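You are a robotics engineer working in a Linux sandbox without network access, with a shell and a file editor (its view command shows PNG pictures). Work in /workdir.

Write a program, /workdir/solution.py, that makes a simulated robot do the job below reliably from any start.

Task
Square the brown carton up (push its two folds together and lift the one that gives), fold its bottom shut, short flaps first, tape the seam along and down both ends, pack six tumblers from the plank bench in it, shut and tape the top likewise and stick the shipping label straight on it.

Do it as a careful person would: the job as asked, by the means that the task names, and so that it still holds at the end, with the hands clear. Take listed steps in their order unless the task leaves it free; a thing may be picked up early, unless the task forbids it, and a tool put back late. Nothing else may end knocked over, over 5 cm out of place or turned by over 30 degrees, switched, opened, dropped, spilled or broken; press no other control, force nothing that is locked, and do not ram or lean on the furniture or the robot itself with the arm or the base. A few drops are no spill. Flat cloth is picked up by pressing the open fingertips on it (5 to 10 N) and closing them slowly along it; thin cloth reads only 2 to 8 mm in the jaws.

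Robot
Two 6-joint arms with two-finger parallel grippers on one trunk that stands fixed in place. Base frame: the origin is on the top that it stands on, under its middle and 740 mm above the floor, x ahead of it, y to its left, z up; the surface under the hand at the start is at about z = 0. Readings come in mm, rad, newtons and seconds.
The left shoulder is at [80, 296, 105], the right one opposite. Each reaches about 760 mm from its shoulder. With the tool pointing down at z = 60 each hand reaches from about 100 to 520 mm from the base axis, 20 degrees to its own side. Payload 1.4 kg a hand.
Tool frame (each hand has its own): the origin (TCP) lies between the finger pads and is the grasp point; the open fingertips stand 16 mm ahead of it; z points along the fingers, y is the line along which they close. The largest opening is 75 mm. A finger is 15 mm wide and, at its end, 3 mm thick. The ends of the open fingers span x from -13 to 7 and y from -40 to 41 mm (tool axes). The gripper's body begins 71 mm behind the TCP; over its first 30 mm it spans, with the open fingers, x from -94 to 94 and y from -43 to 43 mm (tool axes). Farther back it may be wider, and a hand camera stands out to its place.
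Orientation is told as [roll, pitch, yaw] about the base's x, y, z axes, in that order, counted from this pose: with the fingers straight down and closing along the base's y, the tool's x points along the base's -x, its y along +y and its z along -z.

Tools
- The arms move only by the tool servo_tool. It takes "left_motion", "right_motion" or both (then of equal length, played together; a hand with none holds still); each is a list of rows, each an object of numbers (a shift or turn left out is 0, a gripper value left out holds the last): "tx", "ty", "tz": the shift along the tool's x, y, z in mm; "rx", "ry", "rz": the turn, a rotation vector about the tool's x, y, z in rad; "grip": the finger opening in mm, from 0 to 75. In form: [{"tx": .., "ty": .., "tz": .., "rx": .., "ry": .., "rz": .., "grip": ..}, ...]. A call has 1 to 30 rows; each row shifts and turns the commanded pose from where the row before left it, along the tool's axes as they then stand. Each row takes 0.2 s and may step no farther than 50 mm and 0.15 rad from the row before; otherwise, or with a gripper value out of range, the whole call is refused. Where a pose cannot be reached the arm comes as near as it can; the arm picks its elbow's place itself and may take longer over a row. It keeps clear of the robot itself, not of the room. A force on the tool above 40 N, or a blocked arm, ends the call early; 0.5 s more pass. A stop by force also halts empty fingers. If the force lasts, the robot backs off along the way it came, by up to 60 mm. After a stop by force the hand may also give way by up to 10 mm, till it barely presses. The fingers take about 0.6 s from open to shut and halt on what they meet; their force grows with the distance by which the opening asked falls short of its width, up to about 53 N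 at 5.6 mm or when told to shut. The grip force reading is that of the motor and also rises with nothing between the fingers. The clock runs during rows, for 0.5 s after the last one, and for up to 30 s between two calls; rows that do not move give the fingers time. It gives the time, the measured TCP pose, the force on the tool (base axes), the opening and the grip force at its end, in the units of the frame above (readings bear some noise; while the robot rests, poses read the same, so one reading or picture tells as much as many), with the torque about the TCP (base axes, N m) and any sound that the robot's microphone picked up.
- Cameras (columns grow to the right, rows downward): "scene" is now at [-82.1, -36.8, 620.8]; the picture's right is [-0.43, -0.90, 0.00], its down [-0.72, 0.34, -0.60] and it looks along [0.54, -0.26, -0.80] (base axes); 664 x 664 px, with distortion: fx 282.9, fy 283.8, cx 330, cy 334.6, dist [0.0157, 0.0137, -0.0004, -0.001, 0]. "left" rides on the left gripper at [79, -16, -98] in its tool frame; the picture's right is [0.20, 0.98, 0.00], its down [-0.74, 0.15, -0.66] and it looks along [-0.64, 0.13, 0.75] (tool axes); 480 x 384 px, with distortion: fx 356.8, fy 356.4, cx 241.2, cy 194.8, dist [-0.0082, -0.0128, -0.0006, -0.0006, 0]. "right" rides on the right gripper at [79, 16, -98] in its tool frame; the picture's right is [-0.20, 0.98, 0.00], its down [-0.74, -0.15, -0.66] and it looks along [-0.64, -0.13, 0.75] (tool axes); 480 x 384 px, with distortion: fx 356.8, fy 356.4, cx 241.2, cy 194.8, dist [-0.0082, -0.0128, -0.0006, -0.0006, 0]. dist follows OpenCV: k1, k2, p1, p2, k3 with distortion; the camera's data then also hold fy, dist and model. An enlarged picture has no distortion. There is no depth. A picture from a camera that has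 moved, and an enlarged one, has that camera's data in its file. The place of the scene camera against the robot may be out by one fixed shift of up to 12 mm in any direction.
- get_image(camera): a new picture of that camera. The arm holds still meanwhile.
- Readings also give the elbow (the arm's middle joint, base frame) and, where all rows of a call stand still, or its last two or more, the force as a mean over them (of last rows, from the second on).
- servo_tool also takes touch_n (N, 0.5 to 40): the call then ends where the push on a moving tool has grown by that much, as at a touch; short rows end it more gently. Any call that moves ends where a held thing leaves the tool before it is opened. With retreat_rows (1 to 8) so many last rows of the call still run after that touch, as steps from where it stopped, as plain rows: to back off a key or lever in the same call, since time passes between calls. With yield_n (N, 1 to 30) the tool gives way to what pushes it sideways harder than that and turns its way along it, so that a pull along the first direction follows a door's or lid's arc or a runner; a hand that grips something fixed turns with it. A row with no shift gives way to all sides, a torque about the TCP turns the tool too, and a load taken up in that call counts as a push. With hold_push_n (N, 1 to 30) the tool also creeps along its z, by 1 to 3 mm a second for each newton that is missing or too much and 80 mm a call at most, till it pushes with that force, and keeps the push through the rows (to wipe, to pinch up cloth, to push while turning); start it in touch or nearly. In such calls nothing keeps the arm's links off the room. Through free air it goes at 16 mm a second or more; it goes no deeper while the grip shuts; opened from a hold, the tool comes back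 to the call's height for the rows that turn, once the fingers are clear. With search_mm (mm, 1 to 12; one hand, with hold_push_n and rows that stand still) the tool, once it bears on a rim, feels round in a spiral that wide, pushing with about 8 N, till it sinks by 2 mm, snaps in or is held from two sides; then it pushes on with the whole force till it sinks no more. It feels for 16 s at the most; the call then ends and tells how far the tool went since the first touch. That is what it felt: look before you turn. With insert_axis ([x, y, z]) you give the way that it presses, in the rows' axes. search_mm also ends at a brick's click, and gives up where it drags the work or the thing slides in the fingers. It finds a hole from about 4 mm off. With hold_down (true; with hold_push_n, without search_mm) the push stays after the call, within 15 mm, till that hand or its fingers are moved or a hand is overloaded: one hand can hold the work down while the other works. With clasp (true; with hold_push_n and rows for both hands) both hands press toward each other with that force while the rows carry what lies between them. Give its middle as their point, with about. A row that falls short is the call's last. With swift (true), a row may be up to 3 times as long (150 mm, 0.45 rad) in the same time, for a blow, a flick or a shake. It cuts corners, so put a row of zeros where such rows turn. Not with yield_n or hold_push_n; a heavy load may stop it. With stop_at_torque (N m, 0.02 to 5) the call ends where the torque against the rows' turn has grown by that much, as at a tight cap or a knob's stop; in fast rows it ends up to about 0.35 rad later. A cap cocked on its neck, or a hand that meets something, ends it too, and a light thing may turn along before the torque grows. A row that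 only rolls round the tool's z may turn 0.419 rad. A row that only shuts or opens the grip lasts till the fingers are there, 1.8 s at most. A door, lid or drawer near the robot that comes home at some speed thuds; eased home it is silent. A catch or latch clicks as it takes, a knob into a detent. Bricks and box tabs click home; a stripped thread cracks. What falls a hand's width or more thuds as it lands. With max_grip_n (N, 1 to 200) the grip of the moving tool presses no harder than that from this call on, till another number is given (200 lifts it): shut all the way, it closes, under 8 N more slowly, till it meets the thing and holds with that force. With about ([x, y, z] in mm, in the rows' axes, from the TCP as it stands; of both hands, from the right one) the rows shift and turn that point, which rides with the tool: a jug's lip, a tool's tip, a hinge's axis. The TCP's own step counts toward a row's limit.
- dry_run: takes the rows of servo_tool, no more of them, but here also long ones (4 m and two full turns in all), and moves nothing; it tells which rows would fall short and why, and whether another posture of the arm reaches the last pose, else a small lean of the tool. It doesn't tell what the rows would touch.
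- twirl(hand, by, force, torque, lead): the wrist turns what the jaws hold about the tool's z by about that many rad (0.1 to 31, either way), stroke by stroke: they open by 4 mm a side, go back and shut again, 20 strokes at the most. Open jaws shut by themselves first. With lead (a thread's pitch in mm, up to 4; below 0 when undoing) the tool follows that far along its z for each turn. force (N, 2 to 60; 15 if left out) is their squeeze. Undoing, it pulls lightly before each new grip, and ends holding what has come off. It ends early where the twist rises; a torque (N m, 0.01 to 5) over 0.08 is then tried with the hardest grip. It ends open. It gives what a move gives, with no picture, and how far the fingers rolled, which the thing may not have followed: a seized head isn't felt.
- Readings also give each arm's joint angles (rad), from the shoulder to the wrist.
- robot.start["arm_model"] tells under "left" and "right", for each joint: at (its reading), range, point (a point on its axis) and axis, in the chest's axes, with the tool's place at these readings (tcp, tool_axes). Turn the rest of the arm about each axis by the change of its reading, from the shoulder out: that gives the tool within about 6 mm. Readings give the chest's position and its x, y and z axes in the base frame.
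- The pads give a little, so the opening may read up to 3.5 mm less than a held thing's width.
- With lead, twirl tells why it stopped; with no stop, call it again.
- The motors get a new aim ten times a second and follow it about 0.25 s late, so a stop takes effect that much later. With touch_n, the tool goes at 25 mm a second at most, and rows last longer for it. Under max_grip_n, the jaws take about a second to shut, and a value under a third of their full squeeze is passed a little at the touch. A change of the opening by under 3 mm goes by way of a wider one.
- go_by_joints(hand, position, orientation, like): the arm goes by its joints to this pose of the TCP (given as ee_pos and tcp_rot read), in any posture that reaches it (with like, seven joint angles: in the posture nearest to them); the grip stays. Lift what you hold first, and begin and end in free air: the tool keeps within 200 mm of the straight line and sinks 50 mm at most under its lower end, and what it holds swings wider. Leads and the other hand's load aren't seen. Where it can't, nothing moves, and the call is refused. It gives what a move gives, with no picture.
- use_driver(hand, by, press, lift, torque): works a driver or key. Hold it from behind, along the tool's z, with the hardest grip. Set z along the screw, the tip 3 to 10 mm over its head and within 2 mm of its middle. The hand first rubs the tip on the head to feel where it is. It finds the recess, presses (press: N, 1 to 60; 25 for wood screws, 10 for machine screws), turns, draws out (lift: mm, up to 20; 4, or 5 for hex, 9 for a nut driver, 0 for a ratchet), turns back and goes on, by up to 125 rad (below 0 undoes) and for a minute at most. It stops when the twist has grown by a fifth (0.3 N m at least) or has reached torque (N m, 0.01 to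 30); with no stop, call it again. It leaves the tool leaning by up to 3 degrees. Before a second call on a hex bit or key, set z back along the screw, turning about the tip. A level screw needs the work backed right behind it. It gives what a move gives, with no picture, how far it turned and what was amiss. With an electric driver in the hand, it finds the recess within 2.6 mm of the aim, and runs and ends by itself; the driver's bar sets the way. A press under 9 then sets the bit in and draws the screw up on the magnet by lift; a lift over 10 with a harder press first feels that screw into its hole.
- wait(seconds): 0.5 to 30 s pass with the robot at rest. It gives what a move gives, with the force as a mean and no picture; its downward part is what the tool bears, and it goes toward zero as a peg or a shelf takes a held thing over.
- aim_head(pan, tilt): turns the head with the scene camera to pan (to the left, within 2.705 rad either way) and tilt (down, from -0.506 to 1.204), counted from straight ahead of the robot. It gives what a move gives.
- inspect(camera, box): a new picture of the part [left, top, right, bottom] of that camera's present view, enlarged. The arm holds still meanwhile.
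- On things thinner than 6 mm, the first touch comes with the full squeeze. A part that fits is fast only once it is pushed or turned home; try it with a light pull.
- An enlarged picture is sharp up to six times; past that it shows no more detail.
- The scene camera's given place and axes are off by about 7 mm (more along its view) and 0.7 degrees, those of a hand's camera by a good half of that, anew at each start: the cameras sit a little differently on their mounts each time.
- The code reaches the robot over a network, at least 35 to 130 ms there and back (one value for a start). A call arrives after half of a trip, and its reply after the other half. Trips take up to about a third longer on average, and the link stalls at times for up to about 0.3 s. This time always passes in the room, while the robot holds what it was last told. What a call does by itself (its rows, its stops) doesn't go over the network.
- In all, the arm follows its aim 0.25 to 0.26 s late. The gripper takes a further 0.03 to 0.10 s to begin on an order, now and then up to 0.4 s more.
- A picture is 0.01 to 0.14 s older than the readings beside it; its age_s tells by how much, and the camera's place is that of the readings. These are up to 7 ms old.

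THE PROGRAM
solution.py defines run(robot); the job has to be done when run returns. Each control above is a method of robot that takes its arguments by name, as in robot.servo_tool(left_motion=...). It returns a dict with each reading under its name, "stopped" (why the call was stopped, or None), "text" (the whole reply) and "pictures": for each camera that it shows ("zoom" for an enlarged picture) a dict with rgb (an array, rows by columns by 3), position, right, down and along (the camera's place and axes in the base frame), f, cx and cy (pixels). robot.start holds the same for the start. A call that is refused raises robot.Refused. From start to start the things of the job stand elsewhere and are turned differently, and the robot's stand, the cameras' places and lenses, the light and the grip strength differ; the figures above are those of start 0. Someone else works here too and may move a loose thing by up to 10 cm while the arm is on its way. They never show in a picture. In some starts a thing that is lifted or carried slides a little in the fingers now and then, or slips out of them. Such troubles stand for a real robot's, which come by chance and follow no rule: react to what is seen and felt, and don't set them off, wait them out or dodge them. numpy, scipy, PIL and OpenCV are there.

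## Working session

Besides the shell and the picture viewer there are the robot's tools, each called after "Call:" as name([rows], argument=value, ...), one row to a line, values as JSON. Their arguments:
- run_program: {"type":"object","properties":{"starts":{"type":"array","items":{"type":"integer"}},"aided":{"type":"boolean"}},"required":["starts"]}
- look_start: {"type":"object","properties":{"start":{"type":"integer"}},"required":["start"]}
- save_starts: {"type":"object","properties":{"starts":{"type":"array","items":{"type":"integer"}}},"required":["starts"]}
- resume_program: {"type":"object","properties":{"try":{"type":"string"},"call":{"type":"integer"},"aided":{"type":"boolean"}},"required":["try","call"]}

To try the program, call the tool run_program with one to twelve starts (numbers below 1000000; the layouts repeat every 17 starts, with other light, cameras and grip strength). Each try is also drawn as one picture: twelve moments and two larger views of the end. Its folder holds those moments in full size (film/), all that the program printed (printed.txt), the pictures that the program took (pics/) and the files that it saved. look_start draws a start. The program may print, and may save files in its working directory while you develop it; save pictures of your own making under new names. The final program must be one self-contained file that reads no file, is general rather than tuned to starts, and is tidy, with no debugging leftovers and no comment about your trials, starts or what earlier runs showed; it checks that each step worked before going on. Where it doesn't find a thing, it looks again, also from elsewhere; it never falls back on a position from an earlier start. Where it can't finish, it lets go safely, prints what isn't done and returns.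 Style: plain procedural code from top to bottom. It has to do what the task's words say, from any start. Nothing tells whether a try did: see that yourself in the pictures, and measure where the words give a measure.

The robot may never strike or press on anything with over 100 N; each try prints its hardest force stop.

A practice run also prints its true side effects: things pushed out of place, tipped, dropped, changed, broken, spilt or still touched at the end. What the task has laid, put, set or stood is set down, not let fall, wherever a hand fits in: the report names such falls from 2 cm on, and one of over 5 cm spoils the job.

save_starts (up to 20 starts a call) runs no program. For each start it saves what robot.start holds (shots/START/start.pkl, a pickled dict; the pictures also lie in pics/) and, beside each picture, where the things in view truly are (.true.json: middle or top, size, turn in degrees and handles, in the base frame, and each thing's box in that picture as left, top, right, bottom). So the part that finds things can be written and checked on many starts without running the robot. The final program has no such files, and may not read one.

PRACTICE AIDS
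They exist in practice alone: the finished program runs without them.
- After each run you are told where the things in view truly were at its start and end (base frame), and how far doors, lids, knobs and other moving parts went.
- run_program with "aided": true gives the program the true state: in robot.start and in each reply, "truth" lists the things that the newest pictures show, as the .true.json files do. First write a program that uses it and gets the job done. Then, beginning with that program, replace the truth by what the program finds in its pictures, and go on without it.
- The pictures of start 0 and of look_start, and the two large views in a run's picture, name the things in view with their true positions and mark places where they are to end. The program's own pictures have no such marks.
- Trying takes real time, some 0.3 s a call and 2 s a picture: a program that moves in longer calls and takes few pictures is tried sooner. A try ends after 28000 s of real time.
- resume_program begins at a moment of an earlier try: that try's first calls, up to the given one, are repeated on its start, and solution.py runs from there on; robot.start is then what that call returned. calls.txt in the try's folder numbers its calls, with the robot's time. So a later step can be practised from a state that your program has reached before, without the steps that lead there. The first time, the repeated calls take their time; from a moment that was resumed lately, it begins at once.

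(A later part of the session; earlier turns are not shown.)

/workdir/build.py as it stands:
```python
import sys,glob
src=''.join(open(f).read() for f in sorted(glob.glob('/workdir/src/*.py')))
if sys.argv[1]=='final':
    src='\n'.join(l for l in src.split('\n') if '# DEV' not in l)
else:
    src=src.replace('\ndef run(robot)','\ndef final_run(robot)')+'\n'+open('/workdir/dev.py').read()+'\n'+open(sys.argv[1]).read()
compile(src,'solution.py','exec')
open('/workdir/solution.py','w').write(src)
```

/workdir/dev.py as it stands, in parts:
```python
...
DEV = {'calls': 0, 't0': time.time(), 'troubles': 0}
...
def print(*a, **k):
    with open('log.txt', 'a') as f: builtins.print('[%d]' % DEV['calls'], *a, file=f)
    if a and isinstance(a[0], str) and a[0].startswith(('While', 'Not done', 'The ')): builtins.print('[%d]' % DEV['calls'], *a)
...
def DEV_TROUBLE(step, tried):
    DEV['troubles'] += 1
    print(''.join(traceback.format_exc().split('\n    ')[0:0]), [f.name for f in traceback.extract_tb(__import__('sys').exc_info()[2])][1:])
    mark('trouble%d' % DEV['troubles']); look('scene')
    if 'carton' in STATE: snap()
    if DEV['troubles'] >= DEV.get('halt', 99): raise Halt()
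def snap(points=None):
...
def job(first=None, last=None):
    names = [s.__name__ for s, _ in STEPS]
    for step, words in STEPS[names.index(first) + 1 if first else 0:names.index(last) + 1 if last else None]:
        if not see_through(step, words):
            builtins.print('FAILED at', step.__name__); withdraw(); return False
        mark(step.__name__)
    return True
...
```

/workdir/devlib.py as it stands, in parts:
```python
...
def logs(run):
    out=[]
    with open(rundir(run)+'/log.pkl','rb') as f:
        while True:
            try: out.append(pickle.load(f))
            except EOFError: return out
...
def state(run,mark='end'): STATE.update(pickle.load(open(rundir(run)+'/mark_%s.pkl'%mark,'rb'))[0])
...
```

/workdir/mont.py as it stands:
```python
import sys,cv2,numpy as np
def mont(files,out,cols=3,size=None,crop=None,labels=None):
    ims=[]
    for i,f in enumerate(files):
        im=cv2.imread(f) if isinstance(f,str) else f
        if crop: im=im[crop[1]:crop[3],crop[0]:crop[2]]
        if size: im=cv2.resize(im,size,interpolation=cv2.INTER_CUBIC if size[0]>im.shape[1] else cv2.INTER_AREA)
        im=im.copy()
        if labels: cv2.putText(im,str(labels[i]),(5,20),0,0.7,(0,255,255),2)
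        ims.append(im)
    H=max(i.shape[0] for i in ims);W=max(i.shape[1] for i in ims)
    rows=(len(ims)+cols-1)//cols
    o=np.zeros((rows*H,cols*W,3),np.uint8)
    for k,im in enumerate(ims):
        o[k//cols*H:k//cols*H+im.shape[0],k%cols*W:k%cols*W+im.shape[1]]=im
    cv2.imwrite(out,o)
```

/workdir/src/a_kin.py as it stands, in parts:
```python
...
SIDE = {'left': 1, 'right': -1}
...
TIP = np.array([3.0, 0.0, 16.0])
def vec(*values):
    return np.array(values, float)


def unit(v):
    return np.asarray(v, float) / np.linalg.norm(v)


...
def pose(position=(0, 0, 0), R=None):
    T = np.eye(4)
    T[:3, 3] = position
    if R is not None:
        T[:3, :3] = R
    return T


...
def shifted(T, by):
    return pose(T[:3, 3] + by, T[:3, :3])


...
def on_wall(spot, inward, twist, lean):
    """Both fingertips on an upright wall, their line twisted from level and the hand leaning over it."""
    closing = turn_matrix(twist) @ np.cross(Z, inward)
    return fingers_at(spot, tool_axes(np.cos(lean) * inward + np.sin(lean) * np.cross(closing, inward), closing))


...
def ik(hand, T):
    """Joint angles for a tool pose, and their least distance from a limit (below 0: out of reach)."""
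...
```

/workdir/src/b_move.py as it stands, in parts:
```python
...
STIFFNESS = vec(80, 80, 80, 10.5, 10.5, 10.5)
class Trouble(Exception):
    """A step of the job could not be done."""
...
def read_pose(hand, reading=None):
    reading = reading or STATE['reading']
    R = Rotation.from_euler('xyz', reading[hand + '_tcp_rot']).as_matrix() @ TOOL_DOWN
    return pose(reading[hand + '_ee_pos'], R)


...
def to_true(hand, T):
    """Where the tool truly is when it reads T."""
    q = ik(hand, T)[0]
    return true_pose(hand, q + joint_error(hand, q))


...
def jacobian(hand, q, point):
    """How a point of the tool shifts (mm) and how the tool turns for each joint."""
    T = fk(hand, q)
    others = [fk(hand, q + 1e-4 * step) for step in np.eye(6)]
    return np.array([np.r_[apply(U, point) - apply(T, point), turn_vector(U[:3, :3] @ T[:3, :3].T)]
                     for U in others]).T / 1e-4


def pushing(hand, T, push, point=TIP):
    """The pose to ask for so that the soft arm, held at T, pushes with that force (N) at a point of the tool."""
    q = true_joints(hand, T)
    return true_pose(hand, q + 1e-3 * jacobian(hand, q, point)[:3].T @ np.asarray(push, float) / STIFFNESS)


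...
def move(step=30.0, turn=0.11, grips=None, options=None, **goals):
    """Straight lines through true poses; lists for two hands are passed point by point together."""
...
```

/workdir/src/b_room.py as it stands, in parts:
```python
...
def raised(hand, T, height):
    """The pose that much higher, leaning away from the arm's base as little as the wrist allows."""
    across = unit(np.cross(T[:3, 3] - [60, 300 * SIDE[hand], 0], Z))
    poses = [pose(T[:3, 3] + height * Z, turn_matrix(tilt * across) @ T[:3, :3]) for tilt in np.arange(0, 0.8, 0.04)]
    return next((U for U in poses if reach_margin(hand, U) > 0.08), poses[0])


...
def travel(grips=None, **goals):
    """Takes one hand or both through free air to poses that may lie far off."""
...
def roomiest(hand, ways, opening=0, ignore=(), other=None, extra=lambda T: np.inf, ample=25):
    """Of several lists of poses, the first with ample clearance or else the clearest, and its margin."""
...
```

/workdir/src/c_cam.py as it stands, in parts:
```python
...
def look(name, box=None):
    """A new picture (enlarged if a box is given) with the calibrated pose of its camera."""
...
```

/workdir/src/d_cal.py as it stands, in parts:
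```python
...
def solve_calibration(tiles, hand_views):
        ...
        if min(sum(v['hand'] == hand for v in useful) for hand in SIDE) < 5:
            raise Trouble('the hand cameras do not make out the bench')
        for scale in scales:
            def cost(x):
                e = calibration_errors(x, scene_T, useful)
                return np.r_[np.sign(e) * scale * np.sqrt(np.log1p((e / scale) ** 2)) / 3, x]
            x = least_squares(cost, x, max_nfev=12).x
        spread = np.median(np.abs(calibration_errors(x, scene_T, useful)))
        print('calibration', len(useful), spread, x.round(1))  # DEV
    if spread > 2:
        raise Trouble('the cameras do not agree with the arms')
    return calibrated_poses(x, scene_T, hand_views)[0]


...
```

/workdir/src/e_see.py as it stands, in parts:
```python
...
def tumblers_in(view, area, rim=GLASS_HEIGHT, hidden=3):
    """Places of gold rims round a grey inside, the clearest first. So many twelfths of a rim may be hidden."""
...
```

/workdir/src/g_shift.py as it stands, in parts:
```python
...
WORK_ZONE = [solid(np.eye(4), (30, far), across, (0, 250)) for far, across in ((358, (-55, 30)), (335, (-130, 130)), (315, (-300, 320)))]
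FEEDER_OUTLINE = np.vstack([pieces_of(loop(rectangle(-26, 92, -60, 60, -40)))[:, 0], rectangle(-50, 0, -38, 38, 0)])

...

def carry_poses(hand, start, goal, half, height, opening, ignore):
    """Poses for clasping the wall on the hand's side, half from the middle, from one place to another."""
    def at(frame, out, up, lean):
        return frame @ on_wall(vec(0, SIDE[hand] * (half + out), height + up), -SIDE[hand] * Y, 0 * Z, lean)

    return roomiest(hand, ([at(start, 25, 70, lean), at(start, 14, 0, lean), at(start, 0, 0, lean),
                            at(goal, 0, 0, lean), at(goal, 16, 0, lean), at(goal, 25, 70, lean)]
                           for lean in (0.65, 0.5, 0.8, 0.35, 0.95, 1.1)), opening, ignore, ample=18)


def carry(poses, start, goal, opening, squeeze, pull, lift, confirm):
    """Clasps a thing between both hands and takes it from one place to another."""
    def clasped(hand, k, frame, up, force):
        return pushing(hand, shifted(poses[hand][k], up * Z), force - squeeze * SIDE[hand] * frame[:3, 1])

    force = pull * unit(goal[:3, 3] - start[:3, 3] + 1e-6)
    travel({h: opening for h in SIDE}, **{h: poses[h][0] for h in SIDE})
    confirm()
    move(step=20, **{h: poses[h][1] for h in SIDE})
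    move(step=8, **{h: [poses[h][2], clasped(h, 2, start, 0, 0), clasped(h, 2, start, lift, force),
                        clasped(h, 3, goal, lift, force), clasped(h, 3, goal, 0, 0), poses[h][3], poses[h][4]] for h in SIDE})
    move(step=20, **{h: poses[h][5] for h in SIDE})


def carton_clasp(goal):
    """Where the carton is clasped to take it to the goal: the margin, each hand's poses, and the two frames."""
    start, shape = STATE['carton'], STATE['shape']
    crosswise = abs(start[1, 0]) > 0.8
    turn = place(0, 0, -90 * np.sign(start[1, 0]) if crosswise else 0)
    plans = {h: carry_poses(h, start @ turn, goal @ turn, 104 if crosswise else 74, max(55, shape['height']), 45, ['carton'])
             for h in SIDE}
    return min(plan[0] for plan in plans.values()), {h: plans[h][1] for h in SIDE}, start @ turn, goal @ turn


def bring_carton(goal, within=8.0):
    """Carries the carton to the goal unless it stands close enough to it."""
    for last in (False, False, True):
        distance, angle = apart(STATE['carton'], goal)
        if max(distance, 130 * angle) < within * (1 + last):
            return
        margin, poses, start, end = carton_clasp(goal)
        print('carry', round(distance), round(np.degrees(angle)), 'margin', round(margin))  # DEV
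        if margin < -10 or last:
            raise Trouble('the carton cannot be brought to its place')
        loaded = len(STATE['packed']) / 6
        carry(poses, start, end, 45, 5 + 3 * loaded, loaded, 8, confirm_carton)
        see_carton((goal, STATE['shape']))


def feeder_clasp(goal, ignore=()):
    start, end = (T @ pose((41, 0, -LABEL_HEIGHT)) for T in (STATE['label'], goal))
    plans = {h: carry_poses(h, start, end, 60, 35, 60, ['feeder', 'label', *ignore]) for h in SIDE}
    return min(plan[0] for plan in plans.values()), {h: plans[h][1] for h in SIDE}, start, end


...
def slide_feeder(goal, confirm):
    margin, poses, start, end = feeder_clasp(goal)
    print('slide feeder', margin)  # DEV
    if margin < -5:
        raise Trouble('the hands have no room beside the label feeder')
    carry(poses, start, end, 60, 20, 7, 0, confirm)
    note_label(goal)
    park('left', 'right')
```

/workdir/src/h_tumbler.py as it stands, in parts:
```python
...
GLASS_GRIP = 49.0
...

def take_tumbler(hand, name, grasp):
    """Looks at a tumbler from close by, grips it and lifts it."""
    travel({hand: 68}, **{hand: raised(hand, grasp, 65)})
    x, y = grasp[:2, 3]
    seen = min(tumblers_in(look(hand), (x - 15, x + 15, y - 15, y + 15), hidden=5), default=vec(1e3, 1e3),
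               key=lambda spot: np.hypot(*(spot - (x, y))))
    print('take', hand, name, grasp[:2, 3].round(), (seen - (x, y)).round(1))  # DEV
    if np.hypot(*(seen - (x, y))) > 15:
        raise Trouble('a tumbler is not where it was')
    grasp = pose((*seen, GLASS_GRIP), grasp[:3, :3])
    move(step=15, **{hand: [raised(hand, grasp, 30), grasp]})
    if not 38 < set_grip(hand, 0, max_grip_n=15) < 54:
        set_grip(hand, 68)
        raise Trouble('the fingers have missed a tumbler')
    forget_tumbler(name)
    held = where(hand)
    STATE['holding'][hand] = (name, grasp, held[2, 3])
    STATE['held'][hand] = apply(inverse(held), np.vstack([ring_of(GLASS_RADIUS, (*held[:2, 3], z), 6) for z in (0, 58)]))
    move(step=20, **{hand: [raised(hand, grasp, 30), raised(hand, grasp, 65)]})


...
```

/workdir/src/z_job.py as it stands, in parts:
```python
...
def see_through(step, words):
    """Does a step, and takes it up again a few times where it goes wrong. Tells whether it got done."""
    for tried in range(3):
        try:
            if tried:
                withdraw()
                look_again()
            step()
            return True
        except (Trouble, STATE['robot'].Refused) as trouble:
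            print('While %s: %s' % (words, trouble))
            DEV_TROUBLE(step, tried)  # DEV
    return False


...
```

```bash
cd /workdir; python3 - <<'EOF'
s=open('src/g_shift.py').read()
old=s[s.index("def carry_poses"):s.index("def carton_clasp")]
new='''def carry_poses(hand, start, goal, half, height, opening, ignore):
    """Poses for clasping the wall on the hand's side, half from the middle, from one place to another."""
    def at(frame, out, lean):
        return frame @ on_wall(vec(0, SIDE[hand] * (half + out), height), -SIDE[hand] * Y, 0 * Z, lean)

    return roomiest(hand, ([raised(hand, at(start, 25, lean), 70), at(start, 14, lean), at(start, 0, lean),
                            at(goal, 0, lean), at(goal, 16, lean), raised(hand, at(goal, 25, lean), 70)]
                           for lean in (0.65, 0.5, 0.8, 0.35, 0.95, 1.1)), opening, ignore, ample=14)


def carry(poses, start, goal, grips, squeeze, pull, lift, confirm):
    """Clasps a thing between both hands and takes it from one place to another."""
    def clasped(hand, k, frame, up, force):
        return pushing(hand, shifted(poses[hand][k], up * Z), force - squeeze * SIDE[hand] * frame[:3, 1])

    force = pull * unit(goal[:3, 3] - start[:3, 3] + 1e-6)
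    travel(grips, **{h: poses[h][0] for h in SIDE})
    confirm()
    move(step=20, **{h: poses[h][1] for h in SIDE})
    move(step=8, **{h: [poses[h][2], clasped(h, 2, start, 0, 0), clasped(h, 2, start, lift, force),
                        clasped(h, 3, goal, lift, force), clasped(h, 3, goal, 0, 0), poses[h][3], poses[h][4]] for h in SIDE})
    move(step=20, **{h: poses[h][5] for h in SIDE})


'''
s=s.replace(old,new)
s=s.replace("carry(poses, start, end, 45, 5 + 3 * loaded","carry(poses, start, end, dict.fromkeys(SIDE, 45), 5 + 3 * loaded")
s=s.replace("carry_poses(h, start, end, 60, 35, 60, ['feeder'","carry_poses(h, start, end, 60, 35, FEEDER_GRIPS[h], ['feeder'")
s=s.replace("carry(poses, start, end, 60, 20, 7, 0, confirm)","carry(poses, start, end, FEEDER_GRIPS, 15, 7, 0, confirm)")
s=s.replace("FEEDER_OUTLINE =","FEEDER_GRIPS = {'left': 0, 'right': 66}  # the aims of two hands that press hard overlap, so they must interlock\nFEEDER_OUTLINE =")
open('src/g_shift.py','w').write(s)
EOF
LAST=make_room HIDE='^reloc' ./dd 2 6 9 10
```

```text
##### 2
berth 12.9 [40.  0.]
route 22.0 7
slide feeder 12.9
== make_room cpu 6 sim 121 
##### 6
berth 14 [ 30. -50.]
route 21.8 14
slide feeder 14
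== make_room cpu 7 sim 124 
##### 9
berth 14 [90. 70.]
route 22.0 7
slide feeder 14
== make_room cpu 6 sim 126 
##### 10
berth 14 [ 80. -10.]
route 22.0 7
slide feeder 14
== make_room cpu 6 sim 118 
```

```bash
cd /workdir; python3 - <<'EOF'
s=open('src/h_tumbler.py').read()
old=s[s.index("def take_tumbler"):s.index("    grasp = pose((*seen, GLASS_GRIP)")]
new='''def confirm_tumbler(hand, spot):
    """Where the hand's camera sees the tumbler under it. A place that surprises has to show in two pictures."""
    (x, y), expected = spot, spot
    for within in (4, 1.5):
        seen = min(tumblers_in(look(hand), (x - 15, x + 15, y - 15, y + 15), hidden=5), default=vec(1e3, 1e3),
                   key=lambda other: np.hypot(*(other - spot)))
        print('take', hand, spot.round(), (seen - spot).round(1))  # DEV
        if np.hypot(*(seen - expected)) < within and np.hypot(*(seen - spot)) < 15:
            return seen
        expected = seen
    raise Trouble('a tumbler is not where it was')


def take_tumbler(hand, name, grasp):
    travel({hand: 68}, **{hand: raised(hand, grasp, 65)})
    seen = confirm_tumbler(hand, grasp[:2, 3])
'''
s=s.replace(old,new)
open('src/h_tumbler.py','w').write(s)
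s=open('src/d_cal.py').read()
s=s.replace("print('calibration', len(useful), spread, x.round(1))","print('calibration', len(useful), round(spread, 2), np.abs(x).max().round(1))")
open('src/d_cal.py','w').write(s)
s=open('src/z_job.py').read()
s=s.replace("for tried in range(3):","for tried in range(4):")
open('src/z_job.py','w').write(s)
s=open('dev.py').read()
s=s.replace("    DEV['troubles'] += 1\n","    DEV['troubles'] += 1; DEV['grave'] = DEV.get('grave', 0) + ('not where' not in str(__import__('sys').exc_info()[1]))\n").replace("if DEV['troubles'] >= DEV.get('halt', 99)","if DEV['grave'] >= DEV.get('halt', 99) or DEV['troubles'] > 8")
open('dev.py','w').write(s)
EOF
cat > e.py <<'EOF'
def experiment(robot):
    DEV['halt']=2
    job()
EOF
python3 build.py e.py
```

```text
(no output)
```

Call:
run_program(starts=[2,4,9,0], aided=true)

```text
start 2: the program ran to its end; ended at 369 s after 206 calls; force stops 0; side effects: none; picture: runs/063_start2/film.png
truly, at the start (base frame, mm): tumbler middle [269.0, 6.0, 29.0], turned -106.0 degrees; brown carton inside top [144.0, -153.0, 74.0], turned -86.0 degrees; tumbler middle [337.0, 95.0, 29.0], turned -98.0 degrees; tumbler middle [184.0, 84.0, 29.0], turned -82.0 degrees; tumbler middle [309.0, 208.0, 29.0], turned -109.0 degrees; tumbler middle [212.0, 179.0, 29.0], turned -66.0 degrees; tumbler middle [186.0, 9.0, 29.0], turned -96.0 degrees; shipping label middle [384.0, -43.0, 75.0], turned -92.0 degrees; brown carton back top flap middle [275.0, -283.0, 11.0], turned to 0.0 degrees (shut 90.0, open 0.0); carton leaflet middle [591.0, -367.0, 133.0], turned -81.0 degrees; brown carton back wall middle [194.0, -289.0, 11.0], turned to 178.0 degrees (shut 90.0, open 0.0); brown carton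 front top flap middle [264.0, -143.0, 2.0], turned to 0.0 degrees (shut 90.0, open 0.0); brown carton left top flap middle [258.0, -114.0, 8.0], turned to 0.0 degrees (shut 90.0, open 0.0); label feeder middle [417.0, -45.0, 38.0], turned -92.0 degrees; red tape gun middle [173.0, -487.0, 29.0], turned 15.0 degrees; brown carton left wall middle [181.0, -120.0, 8.0], turned to 2.0 degrees (shut 90.0, open 0.0)
truly, at the end (base frame, mm): brown carton middle [215.0, 98.0, 2.0], turned -102.0 degrees; tumbler middle [404.0, 196.0, 29.0], turned -78.0 degrees; brown carton inside top [176.0, 106.0, 74.0], turned -102.0 degrees; tumbler middle [362.0, 296.0, 29.0], turned -89.0 degrees; tumbler middle [383.0, -282.0, 29.0], turned -158.0 degrees; tumbler middle [200.0, 360.0, 29.0], turned 15.0 degrees; tumbler middle [387.0, -381.0, 29.0], turned 162.0 degrees; tumbler middle [425.0, -462.0, 29.0], turned -179.0 degrees; shipping label middle [437.0, -40.0, 75.0], turned -94.0 degrees
truly, parts that move: brown carton back top flap turns from 90 (shut) to 0 (open) degrees: 0 at the start, 0 to 0 on the way, 0 at the end; brown carton back wall turns from 90 (shut) to 0 (open) degrees: 178 at the start, 163.2 to 178 on the way, 163.2 at the end; brown carton front top flap turns from 90 (shut) to 0 (open) degrees: 0 at the start, 0 to 0.1 on the way, 0.1 at the end; brown carton left top flap turns from 90 (shut) to 0 (open) degrees: 0 at the start, 0 to 0 on the way, 0 at the end; brown carton left wall turns from 90 (shut) to 0 (open) degrees: 2 at the start, 2 to 16.8 on the way, 16.8 at the end; brown carton left bottom flap turns from 90 (shut) to 0 (open) degrees: 0 at the start, 0 to 0.1 on the way, 0.1 at the end; brown carton front bottom flap turns from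 90 (shut) to 0 (open) degrees: 0 at the start, 0 to 0.9 on the way, 0.9 at the end; brown carton back bottom flap turns from 90 (shut) to 0 (open) degrees: 0 at the start, 0 to 0 on the way, 0 at the end
[196] While squaring the carton up: the carton is not to be seen in the shape that it should have
[204] While squaring the carton up: the carton is not to be seen in the shape that it should have
halted
calls 206 clock 357 real 619

start 4: the program ran to its end; ended at 308 s after 231 calls; force stops 0; side effects: none; picture: runs/063_start4/film.png
truly, at the start (base frame, mm): tumbler middle [239.0, -89.0, 29.0], turned -45.0 degrees; tumbler middle [400.0, -301.0, 29.0], turned 38.0 degrees; tumbler middle [239.0, -204.0, 29.0], turned -45.0 degrees; tumbler middle [354.0, -204.0, 29.0], turned -45.0 degrees; tumbler middle [296.0, -146.0, 29.0], turned -45.0 degrees; tumbler middle [182.0, -146.0, 29.0], turned -45.0 degrees; shipping label middle [469.0, -267.0, 75.0], turned -45.0 degrees; label feeder middle [492.0, -243.0, 38.0], turned -45.0 degrees; brown carton left top flap middle [376.0, -387.0, 8.0], turned to 0.0 degrees (shut 90.0, open 0.0); brown carton front top flap middle [400.0, -406.0, 2.0], turned to 0.0 degrees (shut 90.0, open 0.0); brown carton left wall middle [322.0, -442.0, 8.0], turned to 2.0 degrees (shut 90.0, open 0.0); brown carton back top flap middle [499.0, -505.0, 11.0], turned to 0.0 degrees (shut 90.0, open 0.0); brown carton left bottom flap middle [267.0, -497.0, 8.0], turned to 0.0 degrees (shut 90.0, open 0.0); brown carton front bottom flap middle [285.0, -521.0, 2.0], turned to 0.0 degrees (shut 90.0, open 0.0); brown carton back wall middle [442.0, -562.0, 11.0], turned to 178.0 degrees (shut 90.0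, open 0.0); brown carton back bottom flap middle [384.0, -620.0, 11.0], turned to 0.0 degrees (shut 90.0, open 0.0)
truly, at the end (base frame, mm): brown carton middle [343.0, -463.0, 2.0], turned -45.0 degrees; tumbler middle [424.0, -142.0, 29.0], turned 2.0 degrees; brown carton inside top [315.0, -491.0, 74.0], turned -45.0 degrees; tumbler middle [407.0, -38.0, 29.0], turned -27.0 degrees; tumbler middle [379.0, 61.0, 29.0], turned 89.0 degrees; tumbler middle [500.0, -97.0, 29.0], turned 71.0 degrees; tumbler middle [364.0, 160.0, 29.0], turned -2.0 degrees; tumbler middle [462.0, 118.0, 29.0], turned -14.0 degrees; shipping label middle [469.0, -267.0, 75.0], turned -45.0 degrees
truly, parts that move: brown carton left top flap turns from 90 (shut) to 0 (open) degrees: 0 at the start, 0 to 0 on the way, 0 at the end; brown carton front top flap turns from 90 (shut) to 0 (open) degrees: 0 at the start, 0 to 0 on the way, 0 at the end; brown carton left wall turns from 90 (shut) to 0 (open) degrees: 2 at the start, 2 to 2 on the way, 2 at the end; brown carton back top flap turns from 90 (shut) to 0 (open) degrees: 0 at the start, 0 to 0 on the way, 0 at the end; brown carton left bottom flap turns from 90 (shut) to 0 (open) degrees: 0 at the start, 0 to 0 on the way, 0 at the end; brown carton front bottom flap turns from 90 (shut) to 0 (open) degrees: 0 at the start, 0 to 0 on the way, 0 at the end; brown carton back wall turns from 90 (shut) to 0 (open) degrees: 178 at the start, 178 to 178 on the way, 178 at the end; brown carton back bottom flap turns from 90 (shut) to 0 (open) degrees: 0 at the start, 0 to 0 on the way, 0 at the end
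[98] While making room: the fingers have missed a tumbler
[229] While making room: tumblers not found
halted
calls 231 clock 300 real 583

start 9: the program ran to its end; ended at 404 s after 259 calls; force stops 0; side effects: carton right is still touched; carton left is still touched; picture: runs/063_start9/film.png
truly, at the start (base frame, mm): tumbler middle [189.0, 83.0, 29.0], turned -100.0 degrees; brown carton inside top [94.0, -78.0, 74.0], turned -91.0 degrees; tumbler middle [343.0, -130.0, 29.0], turned -110.0 degrees; tumbler middle [199.0, 161.0, 29.0], turned -60.0 degrees; tumbler middle [369.0, 267.0, 29.0], turned -89.0 degrees; tumbler middle [278.0, 168.0, 29.0], turned -63.0 degrees; tumbler middle [208.0, 301.0, 29.0], turned -79.0 degrees; shipping label middle [312.0, 22.0, 75.0], turned -81.0 degrees; carton leaflet middle [588.0, -196.0, 133.0], turned -88.0 degrees; brown carton back top flap middle [213.0, -220.0, 11.0], turned to 0.0 degrees (shut 90.0, open 0.0); red tape gun middle [194.0, -430.0, 29.0], turned 0.0 degrees; label feeder middle [344.0, 26.0, 38.0], turned -81.0 degrees; brown carton back wall middle [132.0, -219.0, 11.0], turned to 178.0 degrees (shut 90.0, open 0.0); brown carton front top flap middle [215.0, -80.0, 2.0], turned to 0.0 degrees (shut 90.0, open 0.0); brown carton left top flap middle [212.0, -50.0, 8.0], turned to 0.0 degrees (shut 90.0, open 0.0); brown carton back bottom flap middle [51.0, -218.0, 11.0], turned to 0.0 degrees (shut 90.0, open 0.0)
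truly, at the end (base frame, mm): tumbler middle [360.0, 343.0, 29.0], turned -75.0 degrees; tumbler middle [360.0, -202.0, 29.0], turned -124.0 degrees; tumbler middle [276.0, 402.0, 29.0], turned -8.0 degrees; tumbler middle [457.0, 342.0, 29.0], turned -49.0 degrees; tumbler middle [400.0, -281.0, 29.0], turned 129.0 degrees; tumbler middle [418.0, -362.0, 29.0], turned 178.0 degrees; shipping label middle [412.0, 95.0, 75.0], turned -82.0 degrees; brown carton left wall middle [194.0, 79.0, 74.0], turned to 89.4 degrees (shut 90.0, open 0.0); brown carton right wall middle [192.0, -124.0, 74.0], turned to 89.4 degrees (shut 90.0, open 0.0); brown carton left bottom flap middle [117.0, 79.0, 74.0], turned to 1.3 degrees (shut 90.0, open 0.0); brown carton right bottom flap middle [115.0, -123.0, 73.0], turned to 0.0 degrees (shut 90.0, open 0.0); brown carton right top flap middle [270.0, -125.0, 73.0], turned to -0.0 degrees (shut 90.0, open 0.0); brown carton left top flap middle [272.0, 78.0, 74.0], turned to 0.0 degrees (shut 90.0, open 0.0); brown carton back wall middle [193.0, -23.0, 145.0], turned to 90.6 degrees (shut 90.0, open 0.0); brown carton back bottom flap middle [112.0, -22.0, 145.0], turned to 0.0 degrees (shut 90.0, open 0.0); brown carton back top flap middle [275.0, -24.0, 145.0], turned to 0.0 degrees (shut 90.0, open 0.0)
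truly, parts that move: brown carton back top flap turns from 90 (shut) to 0 (open) degrees: 0 at the start, 0 to 0 on the way, 0 at the end; brown carton back wall turns from 90 (shut) to 0 (open) degrees: 178 at the start, 45 to 178 on the way, 90.6 at the end; brown carton front top flap turns from 90 (shut) to 0 (open) degrees: 0 at the start, 0 to 0.1 on the way, 0.1 at the end; brown carton left top flap turns from 90 (shut) to 0 (open) degrees: 0 at the start, 0 to 0 on the way, 0 at the end; brown carton back bottom flap turns from 90 (shut) to 0 (open) degrees: 0 at the start, 0 to 0 on the way, 0 at the end; brown carton left wall turns from 90 (shut) to 0 (open) degrees: 2 at the start, 2 to 135 on the way, 89.4 at the end; brown carton left bottom flap turns from 90 (shut) to 0 (open) degrees: 0 at the start, 0 to 1.3 on the way, 1.3 at the end; brown carton front bottom flap turns from 90 (shut) to 0 (open) degrees: 0 at the start, 0 to 0.2 on the way, 0.1 at the end
[102] While making room: the fingers have missed a tumbler
[257] While standing it bottom up: the right hand cannot reach along its way
halted
calls 259 clock 404 real 670

start 0: the program ran to its end; ended at 353 s after 182 calls; force stops 0; side effects: none; picture: runs/063_start0/film.png
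truly, at the start (base frame, mm): tumbler middle [315.0, -142.0, 29.0], turned -34.0 degrees; brown carton inside top [215.0, -459.0, 74.0], turned -48.0 degrees; tumbler middle [351.0, -256.0, 29.0], turned -64.0 degrees; tumbler middle [171.0, -127.0, 29.0], turned -77.0 degrees; tumbler middle [250.0, -197.0, 29.0], turned -54.0 degrees; tumbler middle [475.0, -276.0, 29.0], turned -133.0 degrees; tumbler middle [272.0, -50.0, 29.0], turned -69.0 degrees; shipping label middle [414.0, -134.0, 75.0], turned -40.0 degrees; brown carton front top flap middle [306.0, -379.0, 2.0], turned to 0.0 degrees (shut 90.0, open 0.0); brown carton left top flap middle [283.0, -359.0, 8.0], turned to 0.0 degrees (shut 90.0, open 0.0); label feeder middle [436.0, -109.0, 38.0], turned -40.0 degrees; brown carton back top flap middle [399.0, -483.0, 11.0], turned to 0.0 degrees (shut 90.0, open 0.0); brown carton left wall middle [225.0, -410.0, 8.0], turned to 2.0 degrees (shut 90.0, open 0.0); brown carton back wall middle [338.0, -537.0, 11.0], turned to 178.0 degrees (shut 90.0, open 0.0); brown carton left bottom flap middle [167.0, -462.0, 8.0], turned to 0.0 degrees (shut 90.0, open 0.0); brown carton front bottom flap middle [184.0, -487.0, 2.0], turned to 0.0 degrees (shut 90.0, open 0.0)
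truly, at the end (base frame, mm): brown carton middle [303.0, 175.0, 51.0], turned -118.0 degrees; tumbler middle [443.0, -362.0, 29.0], turned -81.0 degrees; brown carton inside top [253.0, 191.0, 114.0], turned -118.0 degrees; tumbler middle [381.0, 60.0, 29.0], turned -87.0 degrees; tumbler middle [501.0, -440.0, 29.0], turned -21.0 degrees; tumbler middle [462.0, 120.0, 29.0], turned -24.0 degrees; tumbler middle [475.0, -276.0, 29.0], turned -133.0 degrees; shipping label middle [414.0, -134.0, 75.0], turned -40.0 degrees; brown carton left wall middle [316.0, 201.0, 62.0], turned to 2.0 degrees (shut 90.0, open 0.0); brown carton left bottom flap middle [249.0, 238.0, 48.0], turned to -0.6 degrees (shut 90.0, open 0.0); brown carton left top flap middle [382.0, 163.0, 76.0], turned to -1.0 degrees (shut 90.0, open 0.0); brown carton front bottom flap middle [233.0, 214.0, 37.0], turned to 1.0 degrees (shut 90.0, open 0.0); brown carton front top flap middle [373.0, 135.0, 66.0], turned to 1.3 degrees (shut 90.0, open 0.0)
truly, parts that move: brown carton front top flap turns from 90 (shut) to 0 (open) degrees: 0 at the start, 0 to 1.3 on the way, 1.3 at the end; brown carton left top flap turns from 90 (shut) to 0 (open) degrees: 0 at the start, -1 to 0 on the way, -1 at the end; brown carton back top flap turns from 90 (shut) to 0 (open) degrees: 0 at the start, 0 to 0.5 on the way, 0.5 at the end; brown carton left wall turns from 90 (shut) to 0 (open) degrees: 2 at the start, 2 to 2.1 on the way, 2 at the end; brown carton back wall turns from 90 (shut) to 0 (open) degrees: 178 at the start, 177.9 to 178 on the way, 178 at the end; brown carton left bottom flap turns from 90 (shut) to 0 (open) degrees: 0 at the start, -0.6 to 0 on the way, -0.6 at the end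; brown carton front bottom flap turns from 90 (shut) to 0 (open) degrees: 0 at the start, 0 to 1 on the way, 1 at the end; brown carton back bottom flap turns from 90 (shut) to 0 (open) degrees: 0 at the start, -0.4 to 0 on the way, -0.4 at the end
[74] While making room: a tumbler is not where it was
[173] While squaring the carton up: the carton is not to be seen in the shape that it should have
[180] While squaring the carton up: the carton is not to be seen in the shape that it should have
halted
calls 182 clock 341 real 570
```

```bash
cd /workdir; HIDE='relocate|MARK|take |calibration' ./o 063_start2 117;  HIDE='relocate|MARK|take |calibration' ./o 063_start0 130; HIDE='relocate|MARK|take |calibration' ./o 063_start9 150; ./o 063_start9 95 104;  ./o 063_start4 90 100; HIDE='relocate|MARK|take |calibration' ./o 063_start4 100
```

```text
/workdir/runs/063_start2
[118] slide feeder 14
[120] confirm label (np.float64(0.017899696858114118), np.float64(9.478230743127864e-05))
[168] tumblers [[404.0, 202.0], [422.0, -460.0], [381.0, -280.0], [385.0, -379.0], [362.0, 303.0], [199.0, 369.0]]
[168] route 21.993 7
[168] drag 201 5 margin 18
[170] confirm 0.91 0
[172] drag -2.0 [-2 0 -3]
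[173] drag -3.0 [-2 0 -3]
[176] carton [198 -23] -88.3 [0.95]
[176] C=([200,46,2.0],-88,0) I=([160,45,74.0],-88)
[176] tight way left 4 [58, 5]
[178] confirm 0.95 0
[180] STOP []
[181] STOP []
[181] levels 6.488128353515561 0.327940323878984
[183] lift 5 [6 -156 16] [5 179 5]
[184] lift 15 [4 -155 35] [6 180 5]
[185] lift 45 [-4 -145 89] [6 180 5]
[186] lift 100 [-46 -106 118] [44 196 3]
[189] lift 135 [3 62 60] [117 277 460]
[191] lift 85 [-4 -48 158] [117 278 460]
[195] carton [174 46] -100.9 [0.32 0.28]
[195] C=([215,98,2.0],-102,0) I=([176,106,74.0],-102)
[196] carton [203 32] -101.0 [0.3 0.38 0.32 0.2 ]
[196] C=([215,98,2.0],-102,0) I=([176,106,74.0],-102)
[196] While squaring the carton up: the carton is not to be seen in the shape that it should have
[196] ['square_up', 'see_carton']
[198] C=([215,98,2.0],-102,0) I=([176,106,74.0],-102)
[203] carton [174 46] -100.9 [0.32]
[203] C=([215,98,2.0],-102,0) I=([176,106,74.0],-102)
[204] carton [198 -21] -101.3 [0.3 0.38 0.31 0.2 ]
[204] C=([215,98,2.0],-102,0) I=([176,106,74.0],-102)
[204] While squaring the carton up: the carton is not to be seen in the shape that it should have
[204] ['look_again', 'see_carton']
[206] C=([215,98,2.0],-102,0) I=([176,106,74.0],-102)
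/workdir/runs/063_start0
[135] tumblers [[473.0, -273.0], [461.0, 121.0], [358.0, 163.0], [380.0, 62.0], [499.0, -437.0], [442.0, -360.0]]
[135] route 21.985 15
[135] drag 475 42 margin 14.024306454766078
[137] confirm 0.96 1
[139] drag -5.0 [3 3 -7]
[140] drag -7.0 [5 3 -7]
[141] drag -7.0 [4 2 -6]
[142] drag -6.0 [7 3 -5]
[143] drag -5.0 [7 1 -5]
[146] carton [200 -36] -84.3 [0.96]
[146] C=([193,34,2.0],-85,0) I=([154,30,74.0],-85)
[146] route 21.997 3
[146] drag 19 6 margin 18
[148] confirm 0.97 0
[150] drag -5.0 [1 4 -5]
[153] carton [196 -17] -87.5 [0.97]
[153] C=([194,52,2.0],-88,0) I=([154,51,74.0],-88)
[153] tight way left 4 [57, 5]
[155] confirm 0.97 0
[157] STOP []
[158] STOP []
[158] levels -0.45944798212747884 -2.8360966529898057
[160] lift 5 [11 -153 17] [4 178 -2]
[161] lift 15 [9 -153 35] [4 178 -2]
[162] lift 45 [-1 -143 88] [4 178 -2]
[163] lift 100 [-43 -106 118] [45 194 -3]
[165] HEARD thud
[166] lift 135 [3 62 59] [96 275 468]
[168] lift 85 [-4 -49 158] [95 275 468]
[172] carton [214 31] -100.6 [0.2 0.12]
[172] C=([303,175,51.0],-118,13) Fb=1 Ft=1 I=([253,191,114.0],-118) L=2 Lb=-1 Lt=-1
[173] carton [225 28] -99.9 [0.18 0.13 0.17 0.16]
[173] C=([303,175,51.0],-118,13) Fb=1 Ft=1 I=([253,191,114.0],-118) L=2 Lb=-1 Lt=-1
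[173] While squaring the carton up: the carton is not to be seen in the shape that it should have
[173] ['square_up', 'see_carton']
[175] C=([303,175,51.0],-118,13) Fb=1 Ft=1 I=([253,191,114.0],-118) L=2 Lb=-1 Lt=-1
[179] carton [214 31] -100.6 [0.2]
[179] C=([303,175,51.0],-118,13) Fb=1 Ft=1 I=([253,191,114.0],-118) L=2 Lb=-1 Lt=-1
[180] carton [225 28] -99.6 [0.17 0.13 0.17 0.14]
[180] C=([303,175,51.0],-118,13) Fb=1 Ft=1 I=([253,191,114.0],-118) L=2 Lb=-1 Lt=-1
[180] While squaring the carton up: the carton is not to be seen in the shape that it should have
[180] ['look_again', 'see_carton']
[182] C=([303,175,51.0],-118,13) Fb=1 Ft=1 I=([253,191,114.0],-118) L=2 Lb=-1 Lt=-1
/workdir/runs/063_start9
[162] tumblers [[199.0, 162.0], [189.0, 85.0], [263.0, 220.0], [360.0, 345.0], [277.0, 403.0], [359.0, -200.0]]
[164] berth 14 [90 70]
[164] route 21.993 7
[194] slide feeder 14
[196] confirm label (np.float64(0.0022623588623773613), np.float64(5.2278587158473755e-05))
[213] tumblers [[359.0, -200.0], [361.0, 344.0], [277.0, 403.0], [458.0, 343.0], [416.0, -361.0], [400.0, -279.0]]
[213] route 21.993 7
[213] drag 143 1 margin 18
[215] confirm 0.97 1
[217] drag -2.0 [2 11 -4]
[218] drag -4.0 [1 9 -5]
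[221] carton [186 -15] -94.6 [0.89]
[221] C=([192,53,2.0],-95,0) I=([152,56,74.0],-95)
[221] tight way left 4 [53, 6]
[223] confirm 0.9 0
[225] STOP []
[226] STOP []
[226] levels 1.2306413970992942 -1.9536628224411174
[228] lift 5 [14 -151 22] [6 180 1]
[229] lift 15 [12 -147 40] [6 180 1]
[230] lift 45 [8 -116 98] [6 180 1]
[231] lift 100 [6 17 138] [7 181 1]
[234] lift 135 [4 62 102] [66 283 471]
[236] lift 85 [-4 -50 159] [66 283 471]
[240] carton [190 24] -94.4 [0.92 0.31]
[240] I=([149,28,74.0],-94) Kb=0 Kt=0 Lt=0 Rt=0
[240] carry 30 4 margin 14
[243] confirm 0.95 1
[247] carton [191 -20] -89.6 [0.93]
[247] I=([149,-19,74.0],-90) Kb=0 Kt=0 Lb=1 Lt=0 Rb=0
[247] carry 15 0 margin 14
[247] tight way right 17 [4, 19]
[249] confirm 0.95 0
[253] carton [189 -22] -90.2 [0.93]
[253] I=([148,-21,74.0],-90) Kb=0 Kt=0 Lb=1 Lt=0 Rb=0
[253] clasp left 18 0.45 [37 37 22]
[253] clasp right 5 0.3 [30 37 30]
[253] tight way right 8 [2, 13]
[255] confirm 0.94 0
[257] While standing it bottom up: the right hand cannot reach along its way
[257] ['stand_bottom_up', 'tip_over', 'roll_over', 'move']
[259] Kb=0 Kt=0 Lb=1 Lt=0 Rb=0 Rt=0
/workdir/runs/063_start9
[97] relocate left 0 [200 460]
[99] take left [209 302] [2 -1.7]
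[102] While making room: the fingers have missed a tumbler
[102] ['make_room', 'clear_tumblers', '<genexpr>', 'relocate', 'take_tumbler']
[102] MARK trouble1 clock 175.8 real 280 cpu 53
[104] C=([134,-79,2.0],-91,0) Fb=0 Ft=0 I=([94,-78,74.0],-91) L=2 Lb=0 Lt=0
/workdir/runs/063_start4
[92] relocate left 0 [360 160]
[95] take left [237 -88] [-0.6 -1.2]
[98] While making room: the fingers have missed a tumbler
[98] ['make_room', 'clear_tumblers', '<genexpr>', 'relocate', 'take_tumbler']
[98] MARK trouble1 clock 177.1 real 295 cpu 60
[100] C=([343,-463,2.0],-45,0) Fb=0 Ft=0 I=([315,-491,74.0],-45) L=2 Lb=0 Lt=0
/workdir/runs/063_start4
[100] C=([343,-463,2.0],-45,0) Fb=0 Ft=0 I=([315,-491,74.0],-45) L=2 Lb=0 Lt=0
[140] tumblers [[237.0, -202.0], [180.0, -144.0], [195.0, -53.0], [421.0, -141.0], [404.0, -37.0], [377.0, 62.0]]
[142] route 21.563984442588023 17
[229] While making room: tumblers not found
[229] ['make_room', 'see_tumblers', 'search']
[231] C=([343,-463,2.0],-45,0) I=([315,-491,74.0],-45)
```

```bash
cd /workdir; cat > t.py <<'EOF'
from devlib import *
for run,lo,hi in (('063_start2',182,186),('063_start0',159,163),('063_start9',227,231)):
    state(run); print(run)
    for n,cmd,r in logs(run):
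        if not lo<=n<=hi: continue
        out=[]
        for h,point in (('left',TIP),('right',vec(3,-25,16))):
            qc=ik(h,cmd[h])[0]; q=ik(h,read_pose(h,r))[0]; tau=(qc-q)*STIFFNESS
            J=jacobian(h,q,point)[:3]*1e-3; w=1/np.array([1,1,1,.15,.15,.15])
            F=np.linalg.lstsq(J.T*w[:,None],tau*w,rcond=None)[0]; T=to_true(h,read_pose(h,r))
            out.append('%s F %s read %s tilt %.2f'%(h[0],F.round(),np.round(r[h+'_force']),np.arccos(-T[2,2])))
        print(n,' | '.join(out),(qc-q).round(2),r['right_finger_gap'])
EOF
python3 t.py; cut -c1-250 runs/020_start2/printed.txt | head -24
```

```text
063_start2
182 l F [ 1. -2. -6.] read [ 0. -2.  2.] tilt 0.79 | r F [-0. -0.  1.] read [-2. -1. -0.] tilt 0.35 [ 0.   -0.   -0.    0.01 -0.   -0.  ] 50.8
183 l F [  2. -10. -11.] read [-1.  9. 11.] tilt 0.77 | r F [-1. 14.  3.] read [ -0. -13.  -2.] tilt 0.41 [ 0.03 -0.01 -0.02 -0.09 -0.24  0.06] 52.1
184 l F [  3. -12. -12.] read [-2.  9. 10.] tilt 0.77 | r F [-1. 13.  1.] read [  0. -13.  -1.] tilt 0.40 [ 0.02 -0.   -0.02 -0.09 -0.2   0.05] 51.6
185 l F [  3. -12. -12.] read [-2. 10. 10.] tilt 0.77 | r F [-1. 12. -1.] read [ -3. -14.   0.] tilt 0.28 [ 0.02  0.01 -0.02 -0.13 -0.18  0.05] 51.6
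186 l F [  1. -18. -15.] read [ 1. 10. 11.] tilt 0.73 | r F [ 4. 18. -5.] read [ -7. -19.   2.] tilt 0.18 [ 0.02  0.02 -0.05 -0.42 -0.15  0.05] 52.3
063_start0
159 l F [-1.  2. -3.] read [ 1. -2.  3.] tilt 0.80 | r F [ 0. -1.  2.] read [ 1. -0. -1.] tilt 0.35 [ 0.   -0.   -0.01  0.01  0.    0.  ] 51.0
160 l F [ 0. -5. -8.] read [ 0.  8. 10.] tilt 0.78 | r F [-2. 14.  3.] read [ -2. -16.  -3.] tilt 0.43 [ 0.03 -0.01 -0.02 -0.09 -0.23  0.06] 51.9
161 l F [ 0. -6. -8.] read [-1.  7. 10.] tilt 0.78 | r F [-1. 11.  2.] read [  3. -12.   0.] tilt 0.42 [ 0.03 -0.   -0.02 -0.08 -0.19  0.06] 51.7
162 l F [ 0. -6. -8.] read [0. 7. 9.] tilt 0.78 | r F [-1. 11. -1.] read [ -3. -14.   0.] tilt 0.29 [ 0.03  0.01 -0.02 -0.12 -0.16  0.05] 51.7
163 l F [ -2. -14. -12.] read [ 3. 12. 11.] tilt 0.75 | r F [ 3. 18. -5.] read [ -5. -19.   4.] tilt 0.16 [ 0.02  0.03 -0.05 -0.42 -0.14  0.05] 52.4
063_start9
227 l F [-0. -3. -6.] read [0. 3. 5.] tilt 0.79 | r F [ 0. -0.  1.] read [-0.  1. -1.] tilt 0.35 [ 0.01  0.01 -0.01 -0.    0.    0.  ] 50.6
228 l F [-0. -8. -9.] read [ 0.  9. 10.] tilt 0.77 | r F [ 0. 15. -0.] read [  1. -14.  -2.] tilt 0.44 [ 0.03 -0.   -0.03 -0.16 -0.2   0.07] 51.8
229 l F [ -0.  -8. -10.] read [0. 9. 9.] tilt 0.77 | r F [-0. 11.  0.] read [ -1. -11.  -0.] tilt 0.45 [ 0.02  0.   -0.03 -0.13 -0.15  0.06] 51.6
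230 l F [ -0.  -8. -10.] read [1. 5. 7.] tilt 0.77 | r F [-0.  6. -2.] read [-2. -7.  1.] tilt 0.42 [ 0.01  0.01 -0.01 -0.08 -0.06  0.03] 51.0
231 l F [ -0.  -8. -10.] read [0. 5. 7.] tilt 0.77 | r F [ 1.  1. -8.] read [-1. -0.  8.] tilt 0.46 [ 0.01  0.04  0.02  0.04  0.05 -0.01] 50.6
   STOP []
feel left [190.  156.1   7.4] True
   STOP []
feel right [ 191.2 -199.2    0.5] True
   C=([164,54,5.0],-89,2) Ft=0.1 I=([124,56,77.0],-89,None) K=178.0 Kb=0.0 Kt=0.0 L=2.0 Lb=0.0 Lt=0.0
 right p [ 198.7 -161.2   41.8] p-cmd [ -9.6 -36.5 -22.1] rot [-11.8   1.5  -0.9] F [  0.3 -10.9  -2.1] gap 50.8 4.1
   C=([165,56,11.0],-89,5) Ft=0.1 I=([125,61,83.0],-89,None) K=178.0 Kb=0.0 Kt=0.0 L=2.0 Lb=0.0 Lt=0.0
 right p [ 199.7 -158.9   60.8] p-cmd [ -6.2 -31.1 -16.9] rot [-9.7  0.6 -0.6] F [ -2.6 -11.3  -2.2] gap 50.7 3.9
   C=([165,58,26.0],-89,14) Ft=0.1 I=([124,75,96.0],-89,None) K=178.0 Kb=2.2 Kt=0.0 L=2.0 Lb=0.0 Lt=0.0
 right p [ 197.6 -146.8  109.5] p-cmd [ -4.  -39.5 -16.1] rot [-11.5  -0.2  -0.2] F [  0.7 -11.5   0.2] gap 50.8 4.8
   C=([167,54,3.0],-88,1) Ft=0.9 I=([127,52,75.0],-88,None) K=75.4 Kt=0.0 L=104.6 Lt=-1.3 R=104.6 Rt=-0.0
 right p [197.    1.5 148.8] p-cmd [-0.8  1.4 10. ] rot [ 1.7 -0.5  0.2] F [ 0.3 -2.4  4.7] gap 50.5 1.3
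   STOP ["left hand out of reach, approached as far as the arm can: row 1 (row 1: the arm would meet the robot's body; short by 17.0 mm and 0.017 rad)"]
   C=([175,53,2.0],-95,0) Ft=0.9 I=([136,56,74.0],-95,None) K=73.6 Kb=1.4 Kt=0.0 R=106.4 Rb=-1.4 Rt=-0.0
   C=([180,45,3.0],-99,2) Ft=2.3 I=([144,51,77.0],-99,None) K=45.0 Kb=-1.9 Kt=0.0 R=135.0 Rb=-1.3 Rt=-0.0
 right p [205.4  47.1 113.2] p-cmd [ 10.2 -16.2  30.7] rot [ 0.7 -2.  -0.9] F [  1.8 -12.4  13.1] gap 49.9 0.1
   Ft=1.3 I=([142,54,74.0],-100,None) K=95.8 Kb=-1.3 Kt=0.0 L=84.2 Lt=0.8 R=84.2 Rb=-1.3
 right p [194.7 -45.8 181.8] p-cmd [ 1.6  1.4 -2.8] rot [-0.5 -0.1  0.1] F [1.4 3.3 1.1] gap 50.0 0.0
   I=([142,54,74.0],-100,None) K=95.9 Kb=-1.3 Kt=0.0 L=84.1 Lb=1.4 Lt=0.8 Rt=-0.0
MARK end call 123 clock 220.7 real 51
```

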